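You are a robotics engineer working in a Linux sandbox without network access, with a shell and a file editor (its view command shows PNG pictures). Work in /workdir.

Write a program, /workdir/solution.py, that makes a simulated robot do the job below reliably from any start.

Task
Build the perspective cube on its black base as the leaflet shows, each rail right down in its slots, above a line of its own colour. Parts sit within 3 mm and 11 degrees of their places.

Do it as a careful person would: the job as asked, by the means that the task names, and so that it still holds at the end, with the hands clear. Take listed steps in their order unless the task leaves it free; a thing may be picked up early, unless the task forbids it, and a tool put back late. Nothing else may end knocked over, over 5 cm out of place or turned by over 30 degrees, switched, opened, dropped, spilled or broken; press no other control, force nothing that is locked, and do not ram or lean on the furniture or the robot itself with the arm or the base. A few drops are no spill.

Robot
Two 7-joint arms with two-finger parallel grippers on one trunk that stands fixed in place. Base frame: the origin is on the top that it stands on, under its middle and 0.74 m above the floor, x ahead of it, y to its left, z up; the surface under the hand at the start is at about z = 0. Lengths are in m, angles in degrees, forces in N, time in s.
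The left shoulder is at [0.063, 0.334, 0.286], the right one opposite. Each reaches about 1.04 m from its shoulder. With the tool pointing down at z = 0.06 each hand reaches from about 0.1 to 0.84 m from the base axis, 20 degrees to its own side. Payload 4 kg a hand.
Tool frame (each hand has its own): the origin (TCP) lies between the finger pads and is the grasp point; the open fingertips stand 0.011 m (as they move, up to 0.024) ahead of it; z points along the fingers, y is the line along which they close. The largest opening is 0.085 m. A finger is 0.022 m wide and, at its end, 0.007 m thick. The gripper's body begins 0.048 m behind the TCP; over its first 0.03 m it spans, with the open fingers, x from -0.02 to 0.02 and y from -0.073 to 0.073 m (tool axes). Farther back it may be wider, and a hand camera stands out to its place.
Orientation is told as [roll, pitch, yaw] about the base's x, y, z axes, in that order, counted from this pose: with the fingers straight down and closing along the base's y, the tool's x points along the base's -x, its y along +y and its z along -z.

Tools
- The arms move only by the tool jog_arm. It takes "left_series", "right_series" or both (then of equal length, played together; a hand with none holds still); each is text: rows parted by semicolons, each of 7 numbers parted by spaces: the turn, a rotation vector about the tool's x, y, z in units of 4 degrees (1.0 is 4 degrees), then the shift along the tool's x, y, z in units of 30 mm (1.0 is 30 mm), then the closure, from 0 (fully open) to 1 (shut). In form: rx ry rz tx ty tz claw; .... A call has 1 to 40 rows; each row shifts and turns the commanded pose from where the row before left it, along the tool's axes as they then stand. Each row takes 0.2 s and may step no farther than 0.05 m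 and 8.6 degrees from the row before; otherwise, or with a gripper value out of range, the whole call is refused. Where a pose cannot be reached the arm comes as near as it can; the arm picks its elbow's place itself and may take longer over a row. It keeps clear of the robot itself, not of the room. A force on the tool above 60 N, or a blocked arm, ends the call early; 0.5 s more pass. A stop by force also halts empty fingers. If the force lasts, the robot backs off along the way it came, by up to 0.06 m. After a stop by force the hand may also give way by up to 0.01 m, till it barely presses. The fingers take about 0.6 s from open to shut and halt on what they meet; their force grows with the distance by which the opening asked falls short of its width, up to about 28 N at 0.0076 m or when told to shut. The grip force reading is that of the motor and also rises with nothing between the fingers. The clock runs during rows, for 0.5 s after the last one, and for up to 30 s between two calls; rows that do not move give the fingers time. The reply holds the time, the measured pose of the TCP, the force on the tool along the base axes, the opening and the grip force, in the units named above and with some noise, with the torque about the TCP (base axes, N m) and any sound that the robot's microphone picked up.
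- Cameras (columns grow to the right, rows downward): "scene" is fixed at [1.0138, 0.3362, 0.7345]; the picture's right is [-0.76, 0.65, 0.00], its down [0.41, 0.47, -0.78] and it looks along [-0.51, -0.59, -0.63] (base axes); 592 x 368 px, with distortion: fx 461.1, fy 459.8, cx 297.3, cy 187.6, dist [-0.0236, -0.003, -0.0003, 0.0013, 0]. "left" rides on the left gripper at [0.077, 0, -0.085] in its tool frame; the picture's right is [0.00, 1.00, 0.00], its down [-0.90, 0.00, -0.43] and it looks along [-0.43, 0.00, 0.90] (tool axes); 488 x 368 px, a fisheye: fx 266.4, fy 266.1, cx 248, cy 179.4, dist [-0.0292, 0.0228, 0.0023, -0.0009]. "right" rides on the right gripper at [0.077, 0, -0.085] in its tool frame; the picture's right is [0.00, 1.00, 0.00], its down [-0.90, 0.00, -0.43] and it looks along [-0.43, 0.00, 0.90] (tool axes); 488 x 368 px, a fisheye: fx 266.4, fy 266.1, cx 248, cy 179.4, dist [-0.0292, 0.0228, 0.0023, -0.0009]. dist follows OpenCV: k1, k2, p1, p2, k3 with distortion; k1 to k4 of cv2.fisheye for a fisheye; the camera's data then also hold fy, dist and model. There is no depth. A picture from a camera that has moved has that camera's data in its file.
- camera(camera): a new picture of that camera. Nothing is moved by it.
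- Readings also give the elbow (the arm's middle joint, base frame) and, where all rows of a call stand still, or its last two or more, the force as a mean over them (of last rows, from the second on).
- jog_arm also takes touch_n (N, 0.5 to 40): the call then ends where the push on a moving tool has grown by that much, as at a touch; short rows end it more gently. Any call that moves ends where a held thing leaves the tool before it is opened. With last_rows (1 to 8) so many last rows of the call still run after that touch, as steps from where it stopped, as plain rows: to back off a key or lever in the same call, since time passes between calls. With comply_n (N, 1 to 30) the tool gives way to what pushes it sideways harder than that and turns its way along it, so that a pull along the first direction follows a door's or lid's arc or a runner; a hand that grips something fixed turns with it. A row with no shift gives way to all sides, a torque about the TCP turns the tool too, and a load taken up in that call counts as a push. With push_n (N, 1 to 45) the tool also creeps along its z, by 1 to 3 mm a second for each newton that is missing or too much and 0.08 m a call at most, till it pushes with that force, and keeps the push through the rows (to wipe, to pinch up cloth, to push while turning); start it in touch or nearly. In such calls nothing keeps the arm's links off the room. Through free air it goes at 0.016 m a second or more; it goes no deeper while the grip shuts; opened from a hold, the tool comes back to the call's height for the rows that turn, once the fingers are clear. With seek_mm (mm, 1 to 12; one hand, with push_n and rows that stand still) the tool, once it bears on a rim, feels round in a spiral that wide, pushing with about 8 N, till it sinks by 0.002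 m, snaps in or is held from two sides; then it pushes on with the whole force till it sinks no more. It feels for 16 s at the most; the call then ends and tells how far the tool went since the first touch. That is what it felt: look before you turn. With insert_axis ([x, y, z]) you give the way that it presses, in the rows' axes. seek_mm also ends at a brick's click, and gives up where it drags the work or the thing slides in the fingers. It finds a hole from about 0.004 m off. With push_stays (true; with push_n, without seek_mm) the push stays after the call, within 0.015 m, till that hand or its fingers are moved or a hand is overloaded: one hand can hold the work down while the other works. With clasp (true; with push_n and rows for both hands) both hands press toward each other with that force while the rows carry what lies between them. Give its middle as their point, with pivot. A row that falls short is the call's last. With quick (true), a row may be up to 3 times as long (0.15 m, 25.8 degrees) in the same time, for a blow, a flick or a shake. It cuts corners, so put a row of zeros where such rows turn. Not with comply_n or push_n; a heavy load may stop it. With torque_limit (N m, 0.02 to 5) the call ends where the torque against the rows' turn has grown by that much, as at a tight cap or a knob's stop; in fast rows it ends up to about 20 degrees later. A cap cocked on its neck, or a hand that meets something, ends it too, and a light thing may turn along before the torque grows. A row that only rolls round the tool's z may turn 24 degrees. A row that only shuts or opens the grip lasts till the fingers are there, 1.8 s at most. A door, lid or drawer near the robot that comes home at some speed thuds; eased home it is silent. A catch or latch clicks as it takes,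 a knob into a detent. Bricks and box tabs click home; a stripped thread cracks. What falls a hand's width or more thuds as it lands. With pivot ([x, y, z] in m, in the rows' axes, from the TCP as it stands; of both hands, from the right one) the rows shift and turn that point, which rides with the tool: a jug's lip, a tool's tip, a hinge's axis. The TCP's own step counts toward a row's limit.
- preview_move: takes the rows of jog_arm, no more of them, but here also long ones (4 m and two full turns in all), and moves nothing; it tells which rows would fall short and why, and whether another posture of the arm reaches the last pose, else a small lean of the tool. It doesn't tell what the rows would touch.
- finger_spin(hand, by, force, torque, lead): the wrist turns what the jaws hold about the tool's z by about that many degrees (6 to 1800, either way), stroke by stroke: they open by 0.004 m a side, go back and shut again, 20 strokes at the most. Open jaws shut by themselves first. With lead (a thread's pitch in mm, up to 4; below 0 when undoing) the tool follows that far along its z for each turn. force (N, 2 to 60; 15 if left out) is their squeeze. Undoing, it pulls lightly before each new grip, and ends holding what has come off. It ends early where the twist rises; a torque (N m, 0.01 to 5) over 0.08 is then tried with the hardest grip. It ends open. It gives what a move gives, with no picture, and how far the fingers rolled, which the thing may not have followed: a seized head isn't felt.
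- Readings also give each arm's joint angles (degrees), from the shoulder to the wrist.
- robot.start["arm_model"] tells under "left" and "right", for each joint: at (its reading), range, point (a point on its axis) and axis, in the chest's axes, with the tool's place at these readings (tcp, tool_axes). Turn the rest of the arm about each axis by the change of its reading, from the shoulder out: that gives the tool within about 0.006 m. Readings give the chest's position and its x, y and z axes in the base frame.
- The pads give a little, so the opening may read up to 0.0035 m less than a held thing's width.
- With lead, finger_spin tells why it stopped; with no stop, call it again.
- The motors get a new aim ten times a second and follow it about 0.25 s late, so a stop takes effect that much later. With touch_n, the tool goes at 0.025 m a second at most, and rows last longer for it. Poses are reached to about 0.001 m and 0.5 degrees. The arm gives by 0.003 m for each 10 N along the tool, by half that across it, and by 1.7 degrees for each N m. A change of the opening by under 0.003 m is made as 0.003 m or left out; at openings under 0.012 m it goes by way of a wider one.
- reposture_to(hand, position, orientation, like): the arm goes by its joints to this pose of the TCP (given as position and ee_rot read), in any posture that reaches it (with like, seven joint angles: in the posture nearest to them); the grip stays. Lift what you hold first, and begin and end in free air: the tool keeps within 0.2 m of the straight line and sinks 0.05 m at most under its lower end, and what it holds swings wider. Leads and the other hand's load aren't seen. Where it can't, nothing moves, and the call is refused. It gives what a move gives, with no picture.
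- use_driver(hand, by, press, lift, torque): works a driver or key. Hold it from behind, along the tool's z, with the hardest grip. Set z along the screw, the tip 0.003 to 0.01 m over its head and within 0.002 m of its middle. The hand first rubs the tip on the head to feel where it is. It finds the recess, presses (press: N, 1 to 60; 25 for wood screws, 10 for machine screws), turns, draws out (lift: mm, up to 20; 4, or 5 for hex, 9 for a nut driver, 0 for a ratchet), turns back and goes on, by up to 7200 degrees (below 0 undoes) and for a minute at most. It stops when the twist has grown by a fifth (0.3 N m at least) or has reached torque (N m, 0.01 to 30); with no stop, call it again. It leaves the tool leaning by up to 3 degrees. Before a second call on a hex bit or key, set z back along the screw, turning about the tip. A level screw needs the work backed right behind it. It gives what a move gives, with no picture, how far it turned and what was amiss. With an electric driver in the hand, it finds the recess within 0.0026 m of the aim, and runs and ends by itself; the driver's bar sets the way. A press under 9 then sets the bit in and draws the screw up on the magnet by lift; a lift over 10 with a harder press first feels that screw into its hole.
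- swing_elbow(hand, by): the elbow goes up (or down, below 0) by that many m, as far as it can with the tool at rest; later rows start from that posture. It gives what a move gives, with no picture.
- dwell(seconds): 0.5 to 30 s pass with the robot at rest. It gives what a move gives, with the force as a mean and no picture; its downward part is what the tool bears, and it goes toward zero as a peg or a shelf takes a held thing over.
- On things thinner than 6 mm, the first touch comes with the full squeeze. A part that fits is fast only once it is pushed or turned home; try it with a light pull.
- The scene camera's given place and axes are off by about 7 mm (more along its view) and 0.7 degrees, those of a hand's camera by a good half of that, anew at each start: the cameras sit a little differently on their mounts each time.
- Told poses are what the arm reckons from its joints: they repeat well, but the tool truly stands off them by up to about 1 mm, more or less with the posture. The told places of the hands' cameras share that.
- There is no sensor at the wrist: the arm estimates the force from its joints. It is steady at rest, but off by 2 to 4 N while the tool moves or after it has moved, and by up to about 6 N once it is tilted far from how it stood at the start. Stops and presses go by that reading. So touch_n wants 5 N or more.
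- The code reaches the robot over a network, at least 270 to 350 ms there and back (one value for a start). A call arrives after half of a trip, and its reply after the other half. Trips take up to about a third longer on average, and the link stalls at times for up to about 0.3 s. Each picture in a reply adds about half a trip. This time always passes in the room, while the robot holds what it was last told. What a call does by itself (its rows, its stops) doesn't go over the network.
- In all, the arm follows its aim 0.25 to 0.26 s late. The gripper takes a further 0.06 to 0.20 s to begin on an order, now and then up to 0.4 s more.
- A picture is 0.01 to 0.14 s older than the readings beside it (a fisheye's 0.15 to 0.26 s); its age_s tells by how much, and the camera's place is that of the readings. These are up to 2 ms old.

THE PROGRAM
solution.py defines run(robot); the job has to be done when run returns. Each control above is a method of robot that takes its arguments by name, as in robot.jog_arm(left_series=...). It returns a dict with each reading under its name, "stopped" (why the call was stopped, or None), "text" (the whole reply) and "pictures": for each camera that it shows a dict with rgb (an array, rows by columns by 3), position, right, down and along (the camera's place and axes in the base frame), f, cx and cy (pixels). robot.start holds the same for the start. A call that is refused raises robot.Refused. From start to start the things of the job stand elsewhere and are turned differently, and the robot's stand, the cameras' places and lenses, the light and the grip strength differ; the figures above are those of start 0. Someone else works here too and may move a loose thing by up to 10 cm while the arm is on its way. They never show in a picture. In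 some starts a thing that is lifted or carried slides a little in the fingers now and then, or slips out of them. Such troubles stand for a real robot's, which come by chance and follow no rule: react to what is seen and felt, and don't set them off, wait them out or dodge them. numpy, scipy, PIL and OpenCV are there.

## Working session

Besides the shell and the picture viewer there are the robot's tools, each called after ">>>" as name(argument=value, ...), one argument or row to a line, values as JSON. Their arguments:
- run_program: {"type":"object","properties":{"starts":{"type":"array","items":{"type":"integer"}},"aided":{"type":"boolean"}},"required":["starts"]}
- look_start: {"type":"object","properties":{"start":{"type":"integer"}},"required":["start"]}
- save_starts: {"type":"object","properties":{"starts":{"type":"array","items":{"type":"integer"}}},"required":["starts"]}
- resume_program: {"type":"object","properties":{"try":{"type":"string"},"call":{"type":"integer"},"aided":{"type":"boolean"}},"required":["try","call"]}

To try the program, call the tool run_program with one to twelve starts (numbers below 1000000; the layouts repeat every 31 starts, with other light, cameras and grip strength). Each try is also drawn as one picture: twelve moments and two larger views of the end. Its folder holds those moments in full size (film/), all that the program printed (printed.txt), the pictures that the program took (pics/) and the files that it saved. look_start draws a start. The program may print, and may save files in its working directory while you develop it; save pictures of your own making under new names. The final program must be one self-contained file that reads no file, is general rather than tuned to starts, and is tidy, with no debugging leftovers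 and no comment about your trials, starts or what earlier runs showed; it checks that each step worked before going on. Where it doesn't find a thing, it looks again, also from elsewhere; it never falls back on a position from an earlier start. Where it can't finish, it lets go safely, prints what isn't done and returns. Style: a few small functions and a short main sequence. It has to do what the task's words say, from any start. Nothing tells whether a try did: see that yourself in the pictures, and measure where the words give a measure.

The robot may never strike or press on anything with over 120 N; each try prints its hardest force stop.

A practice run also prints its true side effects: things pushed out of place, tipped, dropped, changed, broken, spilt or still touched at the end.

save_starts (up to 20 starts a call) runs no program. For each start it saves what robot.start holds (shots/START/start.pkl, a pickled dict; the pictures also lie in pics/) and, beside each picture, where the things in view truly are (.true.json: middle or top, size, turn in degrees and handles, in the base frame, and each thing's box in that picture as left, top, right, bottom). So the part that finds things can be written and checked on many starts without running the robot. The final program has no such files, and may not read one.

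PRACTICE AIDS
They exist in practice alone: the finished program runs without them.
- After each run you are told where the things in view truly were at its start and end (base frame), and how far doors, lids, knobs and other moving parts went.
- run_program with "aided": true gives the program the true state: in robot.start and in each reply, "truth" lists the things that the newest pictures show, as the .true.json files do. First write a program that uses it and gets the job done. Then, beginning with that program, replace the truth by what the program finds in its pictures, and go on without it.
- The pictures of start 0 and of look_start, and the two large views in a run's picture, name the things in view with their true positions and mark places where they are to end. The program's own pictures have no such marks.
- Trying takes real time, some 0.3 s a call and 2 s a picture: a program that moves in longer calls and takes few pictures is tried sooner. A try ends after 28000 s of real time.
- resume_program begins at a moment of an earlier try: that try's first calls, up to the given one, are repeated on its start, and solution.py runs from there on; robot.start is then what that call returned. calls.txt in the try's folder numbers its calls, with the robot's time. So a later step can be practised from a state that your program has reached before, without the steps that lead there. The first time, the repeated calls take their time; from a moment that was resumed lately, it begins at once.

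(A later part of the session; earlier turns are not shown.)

```bash
cd /workdir && ls && cat build.sh && wc -l src/*.py && cat src/10_geom.py src/15_shapes.py src/20_hand.py src/30_view.py
```

```text
__pycache__
a.txt
b.txt
build.sh
cal.pkl
cal0.pkl
cal0.py
dev.py
dims.py
drop_hook.py
lib0.py
mont.py
pics
rep.sh
resume.py
runs
shots
sim.py
solution.py
src
src_v1
src_v2
start0
t1.py
t10.py
t11.py
t12.py
t13.py
t14.py
t15.py
t16.py
t17.py
t18.py
t19.py
t2.py
t20.py
t21.py
t22.py
t23.py
t24.py
t25.py
t26.py
t27.py
t28.py
t29.py
t3.py
t4.py
t5.py
t6.py
t7.py
t8.py
t9.py
v
vis0.py
x1.py
x2.py
#!/bin/bash
# build.sh [final | drop RATE]
cd /workdir
if [ "$1" = final ]; then cat src/[0-8]*.py | grep -v '#DBG' > solution.py; else cat src/*.py > solution.py; fi
if [ "$1" = drop ]; then cat drop_hook.py >> solution.py; echo "DROP_RATE = $2" >> solution.py; fi
python3 -m py_compile solution.py && wc -l solution.py
   77 src/10_geom.py
   84 src/15_shapes.py
   88 src/20_hand.py
   97 src/30_view.py
   99 src/40_fit.py
  122 src/50_find.py
   57 src/55_cube.py
  134 src/60_bench.py
   87 src/65_grips.py
  146 src/70_job.py
   85 src/75_mend.py
   34 src/80_main.py
   62 src/90_debug.py
 1172 total
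"""Builds the perspective cube with the right arm, guided by that arm's hand camera.

Poses are 4 x 4 matrices in the base frame; lengths are in m and angles in degrees.
"""
from dataclasses import dataclass
from functools import cached_property
from itertools import combinations, product

import cv2
import numpy as np
from scipy import ndimage
from scipy.spatial.transform import Rotation

MM = 0.001
inv = np.linalg.inv
norm = np.linalg.norm


class Setback(Exception):
    """A step did not work; the caller may look again and retry."""


# ---------------------------------------------------------------- poses

def unit(vectors):
    return vectors / np.maximum(norm(vectors, axis=-1, keepdims=True), 1e-12)


def shift(x=0.0, y=0.0, z=0.0):
    pose = np.eye(4)
    pose[:3, 3] = x, y, z
    return pose


def turn(x=0.0, y=0.0, z=0.0):
    """The turn by a rotation vector."""
    pose = np.eye(4)
    pose[:3, :3] = cv2.Rodrigues(np.radians([x, y, z]))[0]
    return pose


def twist(six):
    return shift(*six[:3]) @ turn(*six[3:])


def rotvec(pose):
    return Rotation.from_matrix(pose[:3, :3]).as_rotvec(degrees=True)


def apply(pose, points):
    return np.asarray(points) @ pose[:3, :3].T + pose[:3, 3]


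def gap(a, b):
    """Distance and angle between two poses."""
    return norm(a[:3, 3] - b[:3, 3]), norm(rotvec(inv(a) @ b))


def heading(pose):
    """The yaw of a pose, told by its y axis."""
    return np.degrees(np.arctan2(-pose[0, 1], pose[1, 1]))


def angle(cosine):
    return np.degrees(np.arccos(np.clip(cosine, -1, 1)))


def level(pose, within=6):
    """The pose set exactly level, if one of its axes is that near to the vertical."""
    axis = pose[:3, np.abs(pose[2, :3]).argmax()]
    axis = axis * np.sign(axis[2])
    if angle(axis[2]) > within:
        return pose
    return shift(*pose[:3, 3]) @ turn(*np.degrees(np.cross(axis, (0, 0, 1)))) @ shift(*-pose[:3, 3]) @ pose


DOWN = turn(y=180)


# ---------------------------------------------------------------- shapes (sizes in mm)

def box(x, y, z):
    """Two opposite corners of a box. Each size is a range, or a half size about the middle."""
    return MM * np.array([(-s, s) if np.isscalar(s) else sorted(s) for s in (x, y, z)]).T


def box_edges(corners):
    pairs = combinations(sorted(set(product(*corners.T))), 2)
    return [np.array(pair) for pair in pairs if np.count_nonzero(np.subtract(*pair)) == 1]


def chain(*points):
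    return [MM * np.array(pair) for pair in zip(points, points[1:])]


def distances(points, pose, boxes):
    """How far each point is from the nearest of the boxes at a pose."""
    local, boxes = apply(inv(pose), points).T, np.array(boxes)[..., None]
    return norm(np.maximum(np.maximum(boxes[:, 0] - local, local - boxes[:, 1]), 0), axis=1).min(axis=0)


class Shape:
    """Boxes that fill a thing, a cloud of points in them, and points along its edges."""

    def __init__(self, boxes, edges, spacing):
        self.boxes, self.half = boxes, np.abs(boxes).max(axis=(0, 1))
        self.cloud = np.vstack([list(product(*(np.linspace(a, b, 2 + int((b - a) / (9 * MM))) for a, b in c.T)))
                                for c in boxes])
        runs = [np.linspace(a, b, 2 + max(2, int(norm(b - a) / (spacing * MM)))) for a, b in edges]
        self.points = np.vstack([run[1:-1] for run in runs])
        self.directions = np.vstack([[unit(run[1] - run[0])] * (len(run) - 2) for run in runs])


def block_shape(h=19.9, hole=5.5, slot=4.5, back=9.8, floor=-8):
    """A cube with a hole above and below, and open slots toward its x and its y."""
    side = chain((-h, -h, h), (h, -h, h), (h, -slot, h), (back, -slot, h), (back, slot, h), (h, slot, h), (h, h, h))
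    side += chain((h, -slot, h), (h, -slot, floor), (h, slot, floor), (h, slot, h))
    edges = [e for e in box_edges(box(h, h, h)) if e[0, 2] < 0] + side + [e[:, [1, 0, 2]] for e in side]
    edges += box_edges(box(hole, hole, (h, h))) + box_edges(box(hole, hole, (-h, -h)))
    return Shape([box(h, h, h)], edges, spacing=2)


def plain_shape(*boxes):
    return Shape(boxes, [e for corners in boxes for e in box_edges(corners)], spacing=2.5)


def post_shape(h=8.85, end=65, tenon=5.2, taper=76, tip=3.5, top=79):
    """A bar along z with a tapered tenon at each end."""
    edges = box_edges(box(h, h, end))
    for s in (1, -1):
        edges += box_edges(box(tenon, tenon, (s * end, s * end))) + box_edges(box(tip, tip, (s * top, s * top)))
        for x, y in product((1, -1), repeat=2):
            edges += chain(*((x * w, y * w, s * z) for w, z in ((tenon, end), (tenon, taper), (tip, top))))
    return Shape([box(h, h, end), box(tenon, tenon, taper), box(tip, tip, top)], edges, spacing=2.5)


def base_shape(h=125, line=3.75):
    """The plate, about the middle of its top, with its pegs and its coloured lines."""
    pegs = [box((x - 5, x + 5), (y - 5, y + 5), (0, 12)) for x, y in product((-PITCH, PITCH), repeat=2)]
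    lines = [e for y in (PITCH - line, PITCH + line) for s in (1, -1) for e in chain((-76, s * y, 0), (76, s * y, 0))]
    return Shape([box(h, h, (-17, 0))] + pegs, lines + [e[:, [1, 0, 2]] for e in lines], spacing=3)


def fingertip(opening):
    """How far the fingertips stand ahead of the tool's origin; they swing on links."""
    return np.sqrt(0.057 ** 2 - (opening / 2 - 0.006) ** 2) - 0.0327


def finger_boxes(opening):
    """Fingers and palm in the tool's frame."""
    y, tip = opening / 2 / MM, fingertip(opening) / MM
    finger = [(11, 8, tip - 14, tip), (11, 15, tip - 38, tip - 14), (20, 31, -48, tip - 38)]
    return [box(x, (s * y, s * (y + thick)), (a, b)) for x, thick, a, b in finger for s in (1, -1)] + [box(20, 73, (-110, -48))]


PITCH = 85
WRIST_BOXES = [box((-60, 38), 38, (-125, -66)), box((38, 93), 16, (-112, -79)), box((38, 82), 47, (-157, -112)),
               box((38, 66), 47, (-172, -157)), box(45, 45, (-350, -112))]
RAIL = plain_shape(box(64, 9, 9), box((64, 74), 4, 7), box((-74, -64), 4, 7))
SHAPES = {"base": base_shape(), "block": block_shape(), "red": RAIL, "green": RAIL, "blue": post_shape(),
          "rack": plain_shape(box(22.5, 62.5, 8.5)), "leaflet": plain_shape(box(2, 215, 150))}


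# ---------------------------------------------------------------- the arm

class Hand:
    """One arm. It moves in arcs about its shoulder, so the wrist never winds up."""

    OPEN = 0.0853

    def __init__(self, robot, side):
        self.robot, self.side, self.opening = robot, side, self.OPEN
        model = robot.start["arm_model"][side]
        joints = np.vstack([model["point"][1::2], model["tcp"]]) + robot.start["chest position"]
        self.shoulder, self.links = joints[0], norm(np.diff(joints, axis=0), axis=1)
        self.read(robot.start)

    def read(self, reply):
        self.pose = shift(*reply[self.side + "_position"])
        self.pose[:3, :3] = Rotation.from_euler("xyz", reply[self.side + "_ee_rot"], degrees=True).as_matrix()
        self.pose = self.pose @ DOWN
        self.width, self.stopped = reply[self.side + "_width"], reply["stopped"]
        self.joints = reply[self.side + "_joint angles"]
        self.reply = reply  #DBG

    def margin(self, pose):
        """By how many degrees the joints stay inside a safe range at a pose, with the elbow up."""
        upper, fore, hand = self.links
        reach = apply(pose, (0, 0, -hand)) - self.shoulder
        span, along = norm(reach), unit(reach)
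        bend = angle((span ** 2 - upper ** 2 - fore ** 2) / (2 * upper * fore))
        left, rise = unit(np.cross((0, 0, 1), along)), np.radians(angle((span ** 2 + fore ** 2 - upper ** 2) / (2 * span * fore)))
        forearm = np.cos(rise) * along - np.sin(rise) * np.cross(along, left)
        hinge, flex = unit(np.cross(forearm, pose[:3, 2])), angle(forearm @ pose[:3, 2])
        return min(bend - 24, 2 * (143 - bend), flex - 10, 110 - flex, 100 - angle(hinge @ left), angle(hinge @ pose[:3, 1]) - 25)

    def to_polar(self, pose):
        """Bearing and distance from the shoulder, height, wrist turn (0 to 360) and tilt."""
        x, y = pose[:2, 3] - self.shoulder[:2]
        bearing, yaw = np.degrees(np.arctan2(y, x)), heading(pose)
        return np.r_[bearing, np.hypot(x, y), pose[2, 3], (yaw - bearing) % 360, rotvec(turn(z=-yaw) @ pose @ DOWN)]

    def from_polar(self, bearing, distance, height, wrist=180.0, *tilt):
        return (shift(*self.shoulder[:2], height) @ turn(z=bearing) @ shift(distance)
                @ turn(z=wrist) @ turn(*tilt) @ DOWN)

    def path(self, start, end, pace=1.0):
        """Poses from start to end, one for each row; they slow down toward the end."""
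        a, b = self.to_polar(start), self.to_polar(end)
        b[3] += 360 * round((a[3] - b[3]) / 360) * (gap(start, end)[1] < 20)
        coarse = [self.from_polar(*(a + s * (b - a))) for s in np.linspace(0, 1, 9)]
        rows = 8 * max(max(d / 0.045, t / 8) for d, t in map(gap, coarse, coarse[1:])) / pace
        left = [r for r in np.r_[0, 0.12, 0.5 + np.arange(rows)] if r < rows - 0.05 or r == 0]
        return [self.from_polar(*(b + r / max(rows, 1e-6) * (a - b))) for r in left[::-1]]

    def play(self, poses, **options):
        steps, claw = [inv(a) @ b for a, b in zip([self.pose] + poses, poses)], 1 - self.opening / self.OPEN
        rows = [" ".join("%.5f" % v for v in (*rotvec(s) / 4, *s[:3, 3] / 0.03, claw)) for s in steps]
        for first in range(0, len(rows), 40):
            self.read(self.robot.jog_arm(**{self.side + "_series": ";".join(rows[first:first + 40])}, **options))
            if self.stopped:
                break
        note("jog", len(rows), options, "off", apply(inv(poses[-1]), self.pose[:3, 3]) / MM, rotvec(inv(poses[-1]) @ self.pose), "w %.1f" % (self.width / MM), "F", self.reply[self.side + "_contact_force"], "J", np.round(self.reply[self.side + "_joint angles"]).astype(int), self.stopped)  #DBG

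    def move(self, *goals, pace=1.0):
        """Moves through free air, comes to rest and checks that it got there."""
        self.play([p for a, b in zip((self.pose,) + goals, goals) for p in self.path(a, b, pace)] + [goals[-1]] * 2)
        if gap(self.pose, goals[-1])[0] > 2 * MM and not self.stopped:
            self.play(self.path(self.pose, goals[-1]) + [goals[-1]] * 2)
        distance, turned = gap(self.pose, goals[-1])
        if self.stopped or distance > 6 * MM or turned > 3:
            raise Setback("the arm did not get there (%s)" % self.stopped)

    def feel(self, goal, force):
        """Moves slowly toward a pose until it meets that force; returns how far it fell short."""
        self.play(self.path(self.pose, goal, pace=0.08), touch_n=force)
        return gap(self.pose, goal)[0]

    def set_opening(self, opening):
        self.opening = opening
        self.play([self.pose] * 3)

    def straighten(self):
        """Brings the elbow back up, by way of the joints; the tool must stand high in free air."""
        bearing, _, _, wrist, *_ = self.to_polar(self.pose)
        orientation = Rotation.from_matrix((self.pose @ DOWN)[:3, :3]).as_euler("xyz", degrees=True)
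        self.read(self.robot.reposture_to(hand=self.side, position=self.pose[:3, 3].tolist(), orientation=orientation.tolist(),
                                          like=[float(bearing), 20, 0, 75, 0, 85, float(wrist) - 180]))
        note("jog straighten", self.joints, self.stopped)  #DBG


# ---------------------------------------------------------------- pictures

def camera_pose(picture):
    pose = shift(*picture["position"])
    pose[:3, :3] = Rotation.from_matrix(np.array([picture[k] for k in ("right", "down", "along")]).T).as_matrix()
    return pose


def hidden(points, eye, pose, boxes):
    """Which points the boxes at a pose hide from an eye."""
    points, eye, boxes = apply(inv(pose), points).T, apply(inv(pose), eye)[:, None], np.array(boxes)[..., None]
    with np.errstate(divide="ignore", invalid="ignore"):
        a, b = (boxes[:, 0] + 0.3 * MM - points) / (eye - points), (boxes[:, 1] - 0.3 * MM - points) / (eye - points)
    enter, leave = np.minimum(a, b).max(axis=1), np.maximum(a, b).min(axis=1)
    return ((leave > np.maximum(enter, 0)) & (enter < 1)).any(axis=0)


def sample(image, pixels):
    """The picture's values at an array of pixel places, rows by columns by 2."""
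    return cv2.remap(image, pixels.astype(np.float32), None, cv2.INTER_LINEAR, borderMode=cv2.BORDER_REPLICATE)


class View:
    """A picture of the hand camera, with the pose that the tool had."""

    def __init__(self, picture, tool, mount, opening):
        self.lens, self.tool, self.mount, self.fingers = picture, tool, mount, finger_boxes(opening)
        self.rgb = cv2.GaussianBlur(picture["rgb"].astype(np.float32), (0, 0), 0.5)
        grey = self.rgb.mean(axis=2, keepdims=True)
        self.image = (grey + 2 * (self.rgb - grey)) / np.percentile(grey, 75)

    @property
    def camera(self):
        return self.tool @ self.mount

    def project(self, points):
        """The pixels of points given in the camera's frame."""
        radius = np.maximum(norm(points[..., :2], axis=-1), 1e-9)
        theta = np.arctan2(radius, points[..., 2])
        scale = theta * np.polyval([*self.lens["dist"][::-1], 1], theta ** 2) / radius
        return points[..., :2] * scale[..., None] * (self.lens["f"], self.lens["fy"]) + (self.lens["cx"], self.lens["cy"])

    def sees(self, points, parts=()):
        """Which points (base frame) lie in the picture and behind neither the fingers nor the parts."""
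        size = np.array(self.rgb.shape[1::-1])
        off = self.project(apply(inv(self.camera), points)) - size / 2
        seen = (np.abs(off) < size / 2 - 6).all(axis=1) & (norm(off, axis=1) < 0.9 * norm(size / 2))
        for pose, boxes in [(self.tool, self.fingers)] + [(part.pose, part.shape.boxes) for part in parts]:
            seen[seen] = ~hidden(points[seen], self.camera[:3, 3], pose, boxes)
        return seen

    def in_line(self, part, others):
        """The others that lie near enough to the line of sight to hide some of a part."""
        line = np.linspace(part.centre, self.camera[:3, 3], 20)
        return [other for other in others if other is not part and
                norm(line - other.centre, axis=1).min() < norm(part.shape.half) + norm(other.shape.half)]

    def outline(self, part, others, seen_as):
        """A part's visible edge points, their pixels and the normals there."""
        visible = self.sees(apply(part.pose, part.shape.points), [part, *self.in_line(part, others)])
        points, directions = part.shape.points[visible], part.shape.directions[visible]
        pixels = self.project(apply(seen_as, points))
        along = self.project(apply(seen_as, points + MM * directions)) - pixels
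        return points, pixels, unit(along)[:, ::-1] * (-1, 1)

    def find_edges(self, pixels, normals, reach):
        """The offset of the clearest edge along each normal; NaN where there is none."""
        if not len(pixels):
            return np.zeros(0)
        offsets = np.arange(-reach - 1, reach + 1.01, 0.25)
        profiles = sample(self.image, pixels[:, None] + offsets[:, None] * normals[:, None])
        steps, offsets = norm(profiles[:, 6:] - profiles[:, :-6], axis=2), offsets[3:-3]
        left, middle, right = steps[:, :-2], steps[:, 1:-1], steps[:, 2:]
        peaks = (middle >= left) & (middle > right) & (middle > 0.05)
        best = (peaks * np.sqrt(middle) * (1 - 0.5 * (offsets[1:-1] / reach) ** 2)).argmax(axis=1)
        a, b, c, found = (v[np.arange(len(best)), best] for v in (left, middle, right, peaks))
        return np.where(found, offsets[best + 1] + 0.125 * (c - a) / np.maximum(2 * b - a - c, 1e-9), np.nan)

    @cached_property
    def edge_maps(self):
        """How clearly an edge runs near each pixel, for eight directions of its normal."""
        dx, dy = (cv2.Sobel(self.image, -1, *order) / 8 for order in ((1, 0), (0, 1)))
        slopes = np.array([norm(np.cos(a) * dx + np.sin(a) * dy, axis=2) for a in np.arange(8) * np.pi / 8])
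        maps = np.tanh(np.maximum(slopes - np.roll(slopes, 4, axis=0), 0) / 0.06).astype(np.float32)
        return np.array([cv2.GaussianBlur(m, (0, 0), 0.8) for m in maps])

    @cached_property
    def colours(self):
        """How strongly each pixel shows each colour; for wood, how warm its tone is."""
        red, green, blue = np.log(cv2.GaussianBlur(self.rgb, (0, 0), 0.7) + 8).transpose(2, 0, 1)
        return {"red": np.clip((red - green - 0.4) / 0.3, 0, 1) * (red - green > 1.5 * (green - blue)),
                "green": np.clip((np.minimum(green - red, green - blue) - 0.15) / 0.2, 0, 1),
                "blue": np.clip((blue - (red + green) / 2 - 0.25) / 0.2, 0, 1),
                "wood": (2 * red - green - blue) * (red > green) * (green - blue > np.maximum(0.05, 0.6 * (red - green))),
                "light": np.exp(np.minimum(red, blue))}
```

```bash
cd /workdir && cat src/40_fit.py src/50_find.py src/55_cube.py
```

```text
# ---------------------------------------------------------------- fitting shapes to pictures

@dataclass(eq=False)
class Part:
    kind: str
    pose: np.ndarray
    quality: float = 0.0
    misses: int = 0

    @property
    def shape(self):
        return SHAPES[self.kind]

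    @property
    def centre(self):
        return self.pose[:3, 3]


def align(part, views, others, seen_as, spread, reaches):
    """Finds unknowns, each within about its spread, that lay a part's edges on those of the views.

    seen_as(unknowns, view) is the part's pose in that camera. Also returns the share of edges that fit."""
    x, spread = np.zeros(len(spread)), np.array(spread)
    for reach in reaches:
        misfits, slopes = [np.zeros(0)], [np.zeros((0, len(x)))]
        for view in views:
            points, pixels, normals = view.outline(part, others, seen_as(x, view))
            moved = np.array([view.project(apply(seen_as(x + 0.01 * d, view), points)) for d in np.diag(spread)])
            slopes.append(100 * ((moved - pixels) * normals).sum(axis=2).T)
            misfits.append(view.find_edges(pixels, normals, reach))
        misfit, slope = np.concatenate(misfits), np.vstack(slopes)
        count, found, step = len(misfit), ~np.isnan(misfit), np.zeros(len(x))
        misfit, slope = misfit[found], slope[found]
        for _ in range(6):
            weighted = slope.T / (1 + ((misfit - slope @ step) / (0.3 * reach)) ** 2)
            step = np.linalg.solve(weighted @ slope + np.eye(len(x)), weighted @ misfit - x / spread)
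        x += step * spread
    return x, np.exp(-((misfit - slope @ step) / 0.7) ** 2).sum() / (count + 10)


def refit(part, views, others, spread, about=None, reaches=(4, 2.5, 1.5, 1.5)):
    """The part as the views show it. spread: mm and degrees along the axes of the frame `about`."""
    about = shift(*part.centre) if about is None else about
    others = [other for other in others if other is not part]

    def moved(x):
        return about @ twist(x) @ inv(about) @ part.pose

    x, quality = align(part, views, others, lambda x, view: inv(view.camera) @ moved(x),
                       np.multiply(spread, [MM] * 3 + [1] * 3), reaches)
    return Part(part.kind, moved(x), quality, part.misses)


def turn_right_way(part, views, others):
    """Turns a part to the look-alike position that its slots, holes or tongues bear out; says if that was another."""
    def evidence(way):
        total, turned = 0.0, Part(part.kind, part.pose @ way)
        for view in views:
            _, pixels, normals = view.outline(turned, others, inv(view.camera) @ turned.pose)
            total += (np.nan_to_num(np.exp(-(view.find_edges(pixels, normals, 1.5) / 0.9) ** 2)) - 0.45).sum()
        return total + 4 * (gap(way, turn())[1] < 1)

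    others = [other for other in others if other is not part]
    way = max(MISTAKABLE[part.kind], key=evidence)
    part.pose = part.pose @ way
    return gap(way, turn())[1] > 1


def best_guesses(kind, poses, offsets, views, others, count=3):
    """Tries each pose at each offset against the edges of the views; returns the likeliest as parts."""
    guesses = []
    for pose in poses:
        total, seen = np.zeros(len(offsets)), 10
        for view in views:
            seen_as = inv(view.camera) @ pose
            points, _, normals = (a[::2] for a in view.outline(Part(kind, pose), others, seen_as))
            pixels = view.project(apply(seen_as, points) + (offsets @ view.camera[:3, :3])[:, None])
            u, v = np.clip(np.rint(pixels), 0, np.array(view.rgb.shape[1::-1]) - 1).astype(int).transpose(2, 0, 1)
            direction = np.rint(np.arctan2(normals[:, 1], normals[:, 0]) / np.pi * 8).astype(int) % 8
            total, seen = total + view.edge_maps[direction, v, u].sum(axis=1), seen + len(points)
        guesses.append(Part(kind, shift(*offsets[total.argmax()]) @ pose, total.max() / seen))
    return sorted(guesses, key=lambda guess: -guess.quality)[:count]


def grid(*ranges):
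    """All points of a grid; each range is (from, to, step) in mm."""
    return MM * np.array(list(product(*(np.arange(a, b + step / 2, step) for a, b, step in ranges))))


def calibrate(base, views, others=()):
    """Finds how the camera truly sits on the hand, and where the base is, from views of the base."""
    mount = views[0].mount
    x, quality = align(base, views, others,
                       lambda x, view: inv(view.tool @ twist(x[:6]) @ mount) @ base.pose @ twist(x[6:]),
                       [6 * MM] * 3 + [1] * 3 + [10 * MM, 10 * MM, 0.1 * MM, 0.02, 0.02, 3], (12, 8, 5, 3, 2, 1.5, 1.5))
    mount[:] = twist(x[:6]) @ mount
    base.pose, base.quality = base.pose @ twist(x[6:]), quality


# ---------------------------------------------------------------- finding things

CELL = 3
PLAN = grid((0, 720, CELL), (-900, 330, CELL), (0, 0, 1)).reshape(720 // CELL + 1, -1, 3)
TRAY_TOP, BASE_TOP = 0.009, 0.027


def layer(views, colour, height, share=50):
    """A map of a level plane: how much of a colour each cell shows, as a percentile over the views."""
    cells, maps = (PLAN + (0, 0, height)).reshape(-1, 3), []
    for view in views:
        values = sample(view.colours[colour], view.project(apply(inv(view.camera), cells)).reshape(len(PLAN), -1, 2))
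        seen = unit(view.camera[:3, 3] - cells)[:, 2] > 0.62
        seen[seen] = view.sees(cells[seen])
        maps.append(np.where(seen, values.ravel(), np.inf))
    maps = np.sort(maps, axis=0)
    rank = np.maximum(np.isfinite(maps).sum(axis=0) - 1, 0) * share // 100
    return np.nan_to_num(maps[rank, np.arange(len(cells))], posinf=0).reshape(PLAN.shape[:2]).astype(np.float32)


def footprint(yaw, *rectangles):
    """A filter that averages a map over rectangles (x range, y range in mm) turned by a yaw."""
    size = int(np.abs(rectangles).max() * 1.42 / CELL)
    cells = apply(turn(z=-yaw), grid(*[(-size * CELL, size * CELL, CELL)] * 2, (0, 0, 1)))[:, :2] / MM
    inside = np.any([((cells >= low) & (cells <= high)).all(axis=1) for low, high in map(np.transpose, rectangles)], axis=0)
    return (inside / inside.sum()).reshape(2 * size + 1, -1).astype(np.float32)


def peaks(scores, yaws, least, apart):
    """Level poses at the local maxima of one score map for each yaw, the highest first."""
    best = np.max(scores, axis=0)
    best = best + 0.01 * ndimage.gaussian_filter(best, 3)
    cells = np.argwhere((best == ndimage.maximum_filter(best, 2 * (apart // CELL) + 1)) & (best > least))
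    return [shift(*PLAN[i, j]) @ turn(z=yaws[np.argmax([score[i, j] for score in scores])])
            for i, j in sorted(cells, key=lambda cell: -best[tuple(cell)])]


def find_base(views):
    """The base, turned so that its green lines run along its x."""
    yaws, along, sides = range(-90, 90, 3), (-75, 75), [(-PITCH - 6, -PITCH + 6), (PITCH - 6, PITCH + 6)]
    red, green = (layer(views, colour, BASE_TOP, 100) for colour in ("red", "green"))
    scores = [np.min([cv2.filter2D(green, -1, footprint(yaw, (along, side))) for side in sides]
                     + [cv2.filter2D(red, -1, footprint(yaw, (side, along))) for side in sides], axis=0) for yaw in yaws]
    found = peaks(scores, yaws, 0.25, 100)
    return Part("base", shift(z=BASE_TOP) @ found[0]) if found else None


def nearest_views(views, point, count=4):
    views = [view for view in views if view.sees(point[None])[0]]
    return sorted(views, key=lambda view: norm((view.camera[:3, 3] - point) * (1, 1, 0.5)))[:count]


def block_places(views):
    """Rough places for blocks, the likeliest first: each as a spot, ways to lie there, and offsets to try."""
    upright = [turn(z=yaw) for yaw in range(0, 360, 10)]
    tumbled = [way @ turn(x=x, y=y) for x, y in ((0, 90), (0, -90), (90, 0), (-90, 0), (0, 180)) for way in upright]
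    tilted = [turn(x=x, y=y) @ way for x, y in ((0, 20), (0, -20), (20, 0), (-20, 0)) for way in upright]
    askew = [way @ turn(y=y) for y in (90, 180) for way in tilted]
    for height, ways, count in ((0.029, upright, 24), (0.029, tilted, 14), (0.029, tumbled, 14), (0.047, upright + tumbled, 14),
                                (0.038, tilted + askew, 14), (0.056, tilted + askew, 14), (0.076, upright + tumbled, 14)):
        tone = layer(views, "wood", height + 0.009)
        wood = np.clip((tone - np.median(tone[tone > 0.2])) / 0.45, 0, 1)
        score = cv2.filter2D(wood, -1, footprint(0, [(-13, 13)] * 2)) - 0.5 * ndimage.uniform_filter(wood, 31)
        for spot in peaks([score], [0], 0.2, 12)[:count]:
            yield shift(z=height) @ spot, ways, grid((-12, 12, 2), (-12, 12, 2), (-9, 5, 4.5))


def bar_places(kind, views, known):
    """The same for rails or posts: lying, standing, or leaning in any way."""
    lying, yaws = layer(views, kind, 0.022), range(0, 180, 4)
    scores = [cv2.filter2D(lying, -1, footprint(yaw, [(-64, 64), (-8, 8)])) for yaw in yaws]
    along = turn(y=90 * (kind == "blue"))
    for spot in peaks(scores, yaws, 0.6, 12):
        ways = [turn(z=yaw) @ turn(x=roll) @ along for yaw in (-2, 0, 2) for roll in (0, 90)]
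        yield shift(z=0.018) @ spot, ways, grid((-6, 6, 2), (-6, 6, 2), (-9, 18, 4.5))
    if kind == "blue":
        score = ndimage.uniform_filter(np.min([layer(views, kind, z) for z in (0.06, 0.09, 0.12)], axis=0), 4)
        for spot in peaks([score], [0], 0.25, 18):
            yield shift(z=0.092) @ spot, [turn(z=yaw) for yaw in range(0, 90, 15)], grid((-6, 6, 2), (-6, 6, 2), (-18, 18, 3))


def overlap(a, b):
    """Whether two parts would fill much of the same space."""
    return a.kind != "base" and (np.abs(apply(inv(a.pose) @ b.pose, b.shape.cloud)) < a.shape.half).all(axis=1).mean() > 0.2


def find_parts(kind, views, known, wanted):
    """Up to so many parts of a kind that the views show, other than those known."""
    found, likely = list(known), []
    for spot, ways, offsets in block_places(views) if kind == "block" else bar_places(kind, views, found):
        near = nearest_views(views, spot[:3, 3])
        if not near or any(overlap(part, Part(kind, spot @ ways[0])) for part in found):
            continue
        guesses = best_guesses(kind, [spot @ way for way in ways], offsets, near[:3], found)
        fits = [refit(guess, near, found, (4, 4, 4, 8, 8, 8), reaches=(3, 2, 2, 1.5, 1.5)) for guess in guesses]
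        part = max(fits, key=lambda fit: fit.quality)
        if part.quality > 0.48 and not any(overlap(other, part) for other in found):
            (found if part.quality > 0.58 else likely).append(part)
        if len(found) == len(known) + wanted:
            break
    for part in sorted(likely, key=lambda fit: -fit.quality):
        if not any(overlap(other, part) for other in found):
            found.append(part)
    return found[len(known):][:wanted]


def find_leaflet(views, base):
    """The leaflet leans back from a foot that shows as a long bright edge behind the base."""
    light, yaws = layer(views, "light", 0) * (PLAN[..., 0] < base.centre[0] + 0.05), range(-45, 46, 3)
    light /= np.median(light[light > 0])
    scores = [(cv2.filter2D(light, -1, footprint(yaw, [(-12, 0), (-210, 210)]))
               - cv2.filter2D(light, -1, footprint(yaw, [(0, 12), (-210, 210)]))) * (PLAN[..., 0] < base.centre[0])
              for yaw in yaws]
    return [Part("leaflet", foot @ turn(y=-31) @ shift(z=0.15)) for foot in peaks(scores, yaws, 0.3, 200)[:1]]


def find_racks(posts):
    """Each rack holds two posts upright, 0.08 m apart."""
    pairs = [(a.centre, b.centre) for a, b in combinations(posts, 2) if abs(norm(a.centre - b.centre) - 0.08) < 0.005]
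    return [Part("rack", shift(*(a + b)[:2] / 2, 0.018) @ turn(z=np.degrees(np.arctan2(a[0] - b[0], b[1] - a[1])))) for a, b in pairs]


# ---------------------------------------------------------------- the cube

CUBE_TURNS = [turn(*vector) for vector in Rotation.create_group("O").as_rotvec(degrees=True)]
ALIKE = {"block": [turn()],
         "blue": [t for t in CUBE_TURNS if abs(t[2, 2]) > 0.5],
         **dict.fromkeys(("red", "green"), [t for t in CUBE_TURNS if abs(t[0, 0] * t[2, 2]) > 0.5])}
SPUN = {"block": [t for t in CUBE_TURNS if t[2, 2] > 0.5],
        "blue": ALIKE["blue"],
        **dict.fromkeys(("red", "green"), [t for t in CUBE_TURNS if abs(t[0, 0]) > 0.5])}
MISTAKABLE = {"block": CUBE_TURNS, "blue": [turn()], **dict.fromkeys(("red", "green"), [turn(), turn(x=90)])}


@dataclass(eq=False)
class Seat:
    """A place for a part. Its anchors are points on the parts of the seats that bear it."""
    name: str
    kind: str
    on_base: np.ndarray
    anchors: list = ()
    depth: float = 0.014
    part: Part = None

    def pose(self, base):
        pose = base.pose @ self.on_base
        if self.anchors:
            points = np.array([apply(seat.part.pose, MM * np.array(point)) for seat, point in self.anchors])
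            pose[:2, 3] = points.mean(axis=0)[:2]
            if len(points) == 2:
                x, y, _ = points[1] - points[0]
                pose[:3, :3] = turn(z=np.degrees(np.arctan2(y, x)))[:3, :3]
        return pose

    def accept(self, part, base):
        """Counts a part as built in if it sits here, right down."""
        target = base.pose @ self.on_base
        for pose in [part.pose @ way for way in ALIKE[self.kind] if part.kind == self.kind]:
            off = pose[:3, 3] - target[:3, 3]
            if norm(off[:2]) < 4.5 * MM and -8 * MM < off[2] < 3.5 * MM and gap(pose, target)[1] < 9:
                self.part, part.pose = part, shift(z=-off[2]) @ level(pose, 2)


def leaflet_order():
    """The seats in the order of the leaflet: blocks, rails, posts, top blocks, top rails."""
    def at(k, x, z):
        return turn(z=90 * k) @ shift(x * MM, -PITCH * MM, z * MM)

    def rails(name, blocks, z):
        return [Seat("%s %s rail %d" % (name, kind, k // 2 + 1), kind, at(k, 0, z),
                     [(blocks[k], (15, 0, 0)), (blocks[(k + 1) % 4], (0, 15, 0))], 0.028)
                for k, kind in ((0, "green"), (2, "green"), (1, "red"), (3, "red"))]

    feet = [Seat("bottom block %d" % (k + 1), "block", at(k, -PITCH, 20)) for k in range(4)]
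    posts = [Seat("post %d" % (k + 1), "blue", at(k, -PITCH, 105), [(feet[k], (0, 0, 20))]) for k in range(4)]
    tops = [Seat("top block %d" % (k + 1), "block", at(k, -PITCH, 190), [(posts[k], (0, 0, 75))]) for k in range(4)]
    return feet + rails("bottom", feet, 20) + posts + tops + rails("top", tops, 190)
```

```bash
cd /workdir && cat src/60_bench.py src/65_grips.py
```

```text
# ---------------------------------------------------------------- the bench: what is where, and safe moves

class Bench:
    """What the robot knows of the work, and the looks and moves that depend on it."""

    def __init__(self, robot):
        self.robot, self.hand, self.helper = robot, Hand(robot, "right"), Hand(robot, "left")
        self.told_mount = inv(self.hand.pose) @ camera_pose(robot.start["pictures"]["right"])
        self.mount = self.told_mount.copy()
        self.seats, self.base, self.loose, self.standing, self.spots = leaflet_order(), None, [], [], []
        self.held, self.in_hand, self.taken_from = None, None, None

    @property
    def built(self):
        return [seat.part for seat in self.seats if seat.part]

    @property
    def empty_seats(self):
        return [seat for seat in self.seats if not seat.part]

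    @property
    def parts(self):
        return [self.base] * bool(self.base) + self.standing + self.built + self.loose

    def look(self):
        picture = self.robot.camera(camera="right")["pictures"]["right"]
        self.hand.pose = camera_pose(picture) @ inv(self.told_mount)
        keep(self, picture)  #DBG
        return View(picture, self.hand.pose, self.mount, self.hand.width)

    def look_from(self, poses):
        views = []
        for pose in poses:
            self.hand.move(pose)
            views.append(self.look())
        return views

    def obstacles(self, *but):
        return np.vstack([np.zeros((0, 3))] + [apply(p.pose, p.shape.cloud) for p in self.parts if p not in but])

    def room(self, pose, opening, cloud, load=None):
        """The distance from the hand at a pose, and from its load, to a cloud of points."""
        near = cloud[distances(cloud, pose, [box(130, 110, (-350, 190))]) == 0]
        gaps = [distances(near, pose, finger_boxes(opening) + WRIST_BOXES)]
        if load:
            gaps.append(distances(near, pose @ self.in_hand, load.shape.boxes))
        lowest = min(apply(pose, list(product(*corners.T)))[:, 2].min() for corners in WRIST_BOXES)
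        return min(np.min(gaps, initial=0.05), lowest - TRAY_TOP)

    def raised(self, pose, height):
        """The pose at another height, moved in or out as far as the arm's reach asks."""
        bearing, distance, _, *wrist = self.hand.to_polar(pose)
        poses = [self.hand.from_polar(bearing, distance + out, height, *wrist)
                 for step in np.arange(0, 0.2, 0.01) for out in (-step, step)]
        return next((p for p in poses if self.hand.margin(p) > 0), poses[0])

    def route(self, start, goal):
        """Way points up, across and down, at the lowest height that keeps clear of everything."""
        hand, cloud = self.hand, self.obstacles()
        opening, margin = max(hand.opening, hand.width), min(hand.margin(start), 0) - 5
        up, down = (min(0.012, 0.7 * self.room(pose, opening, cloud, self.held) - 0.001) for pose in (start, goal))
        for height in np.arange(max(start[2, 3], goal[2, 3]), 0.48, 0.015):
            first, second = self.raised(start, height), self.raised(goal, height)
            if all(hand.margin(pose) > margin and self.room(pose, opening, cloud, self.held) >= least
                   for a, b, least in ((first, second, 0.02), (start, first, up), (second, goal, down))
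                   for pose in hand.path(a, b, pace=0.4)):
                return first, second, goal
        raise Setback("there is no clear way")

    def travel(self, goal):
        hand = self.hand
        if abs(hand.joints[2]) > 50 and not self.held:
            hand.move(*self.route(hand.pose, hand.from_polar(hand.to_polar(goal)[0], 0.46, 0.38)))
            hand.straighten()
        hand.move(*self.route(hand.pose, goal))


def overview(hand, attempt):
    """Tool poses from which the camera covers all that the arm can reach; others for each attempt."""
    height, aside = 0.32 + 0.02 * (attempt % 3), (0, 8, -8, 4)[attempt % 4]
    return ([hand.from_polar(bearing + aside, 0.35, height) for bearing in (-64, -32, 0, 32, 64)]
            + [hand.from_polar(bearing - aside, 0.51, height, 180, 0, 8, 0) for bearing in (56, 32, 6, -20, -44)])


def locate_base(bench, views):
    """Finds the empty base and calibrates the camera on it, with closer looks from all sides."""
    base = find_base(views)
    if not base:
        raise Setback("the base was not found")
    calibrate(base, views)
    close = [shift(*base.centre[:2], z) @ turn(z=yaw) @ turn(y=pitch) @ DOWN @ shift(-0.025)
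             for yaw, pitch, z in ((60, 0, 0.3), (130, -18, 0.15), (180, -8, 0.1), (230, -18, 0.15), (300, 0, 0.22))]
    calibrate(base, views + bench.look_from(close))
    bench.base, bench.standing = base, find_leaflet(views, base)
    note("base", show(bench.base), "mount", (bench.mount - bench.told_mount)[:3, 3] / MM)  #DBG


def take_stock(bench, views):
    """Checks the parts that were known, and looks for the others."""
    known = [refit(part, nearest_views(views, part.centre), bench.parts, (2, 2, 2, 3, 3, 3))
             for part in bench.built + bench.loose]
    note("again", *["%s %.2f/%.1f" % (a.kind, a.quality, norm(a.centre - b.centre) / MM) for a, b in zip(known, bench.built + bench.loose)])  #DBG
    parts = [part for part, old in zip(known, bench.built + bench.loose) if part.quality > (0.48 if old in bench.loose else 0.3)]
    for kind in ("blue", "red", "green", "block"):
        missing = sum(seat.kind == kind for seat in bench.seats) - sum(part.kind == kind for part in parts)
        parts += find_parts(kind, views, [bench.base] + bench.standing + parts, missing) if missing else []
    for part in parts:
        if part not in known[:len(bench.built)]:
            turn_right_way(part, nearest_views(views, part.centre), [bench.base] + parts)
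        part.pose = level(part.pose, 4)
    for seat in bench.seats:
        seat.part = None
        for part in parts:
            seat.accept(part, bench.base)
    bench.loose = [part for part in parts if part not in bench.built]
    for part in bench.loose:  #DBG
        note("found", show(part), against_truth(part))  #DBG


def survey(bench, attempt):
    """Looks over the whole bench from above."""
    poses = overview(bench.hand, attempt)
    bench.travel(poses[0])
    bench.hand.opening = Hand.OPEN
    views = bench.look_from(poses)
    if not bench.base:
        locate_base(bench, views)
    take_stock(bench, views)
    if not bench.spots:
        bench.standing += find_racks([part for part in bench.loose if part.kind == "blue"])
        bench.spots = [bench.base.centre] + [np.r_[part.centre[:2], TRAY_TOP] for part in bench.loose
                                             if abs(bottom(part.kind, part.pose) - TRAY_TOP) < 0.003 and part.kind != "blue"]


# ---------------------------------------------------------------- choosing a part and a grip

HOVER, PLAY = 0.065, 0.010


def thickness(kind):
    return 0.040 if kind == "block" else 0.018


def bottom(kind, pose):
    return apply(pose, SHAPES[kind].cloud)[:, 2].min()


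def grips(kind, pose):
    """Poses of the tool on a part, in its frame, that take it from above; each with what speaks against it."""
    upright = max(CUBE_TURNS, key=lambda way: (pose @ way)[2, 2])
    half = np.abs(upright[:3, :3].T) @ SHAPES[kind].half
    height, depth = 0.035 * (half[2] > 0.05), (0.001 if kind == "block" else 0.006) - fingertip(thickness(kind))
    return [(60 * abs(along) + 300 * shallow,
             upright @ turn(z=yaw) @ shift(along, 0, height) @ turn(y=pitch) @ DOWN @ shift(z=depth - shallow))
            for yaw in (0, 90, 180, 270) if half[1 - yaw // 90 % 2] < 0.03
            for pitch in (0, -10, -20, -30, -35, -40, -45, 10, 20, 30, 45, 60)
            for along in ((0, -0.015, 0.015) if half[yaw // 90 % 2] > 0.05 else (0,)) for shallow in (0, 0.005)]


def off_the_floor(kind, pose, grip):
    """The grip, drawn back until the fingertips clear what the part lies on."""
    tips = apply(pose @ grip, [(x, 0, fingertip(thickness(kind))) for x in (-0.011, 0.011)])
    lack = max(bottom(kind, pose) + 0.003 - tips[:, 2].min(), 0)
    return grip @ shift(z=-lack / max(-(pose @ grip)[2, 2], 0.3))


def strain(bench, kind, tool, hover, cloud):
    """How awkward it is to come from a hovering pose and work at a tool pose; infinite if it can't be done."""
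    tilt, poses = angle(-tool[2, 2]), (tool, shift(z=0.03) @ tool, hover)
    if tilt > 62 or abs(tool[2, 1]) > 0.5:
        return np.inf
    margin = min(map(bench.hand.margin, poses))
    room = min(bench.room(pose, thickness(kind) + PLAY, cloud) for pose in poses) if margin > 0 else 0
    if room < 0.001:
        return np.inf
    return tilt / 10 + tool[2, 0] + 2 * max(0, 1 - margin / 20) ** 2 + 8 * max(0, 1 - room / 0.02) ** 2


def choose(bench, parts, target, ways):
    """Which of the parts is easiest to bring to a target pose, which way round, and with which grip."""
    best, choice = np.inf, None
    for part in parts:
        kind, cloud = part.kind, bench.obstacles(part)
        sets = [(cost + strain(bench, kind, target @ grip, shift(z=HOVER) @ target @ grip, cloud), grip)
                for cost, grip in grips(kind, target)]
        for (cost, grip), way in product(sorted(sets, key=lambda entry: entry[0]), ways):
            cost += 3 * norm(part.centre - target[:3, 3]) + part.misses
            if cost < best:
                grip = off_the_floor(kind, part.pose @ way, grip)
                tool = part.pose @ way @ grip
                cost += strain(bench, kind, tool, tool @ shift(z=-HOVER), cloud)
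                if cost < best:
                    best, choice = cost, (part, way, grip)
    if choice:  #DBG
        note("chose", show(choice[0]), "cost %.1f" % best, "pitch %.0f" % np.degrees(np.arcsin((target @ choice[2])[2, 0])), "yaw %.0f" % heading(target @ choice[2]), "tips", apply(choice[2], (0, 0, fingertip(thickness(kind)))) / MM)  #DBG
    return choice


def can_take(bench, part, pose, as_if):
    """Whether a part at a pose can be taken with one of the grips that suit it at the pose as_if."""
    kind, cloud = part.kind, bench.obstacles(part)
    tools = (pose @ off_the_floor(kind, pose, grip) for _, grip in grips(kind, as_if))
    return any(strain(bench, kind, tool, tool @ shift(z=-HOVER), cloud) < np.inf for tool in tools)


def resting_poses(bench, part):
    """Free places to lay a part down so that it can be taken again, with its right side up if possible."""
    kind, side = part.kind, turn(y=-90)
    poses = [rack.pose @ shift(0, y, 0.074) for rack in bench.standing for y in (-0.04, 0.04)
             if (kind, rack.kind) == ("blue", "rack")]
    cloud = bench.obstacles(part, bench.base)
    spots = sorted(bench.spots, key=lambda spot: -norm(cloud - spot, axis=1).min())
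    poses += [shift(*spot) @ shift(z=thickness(kind) / 2) @ turn(z=yaw) @ lie
              for lie in {"block": (turn(), side), "blue": (side,)}.get(kind, (turn(),))
              for spot in spots[:4] for yaw in (90, -90, 0, 45, -45)]
    for pose in poses:
        above = cloud[cloud[:, 2] > bottom(kind, pose) + (0.016 if pose[2, 3] > 0.08 else 0)]
        if distances(above, pose, part.shape.boxes).min() > 0.016 and can_take(bench, part, pose, turn()):
            yield pose
```

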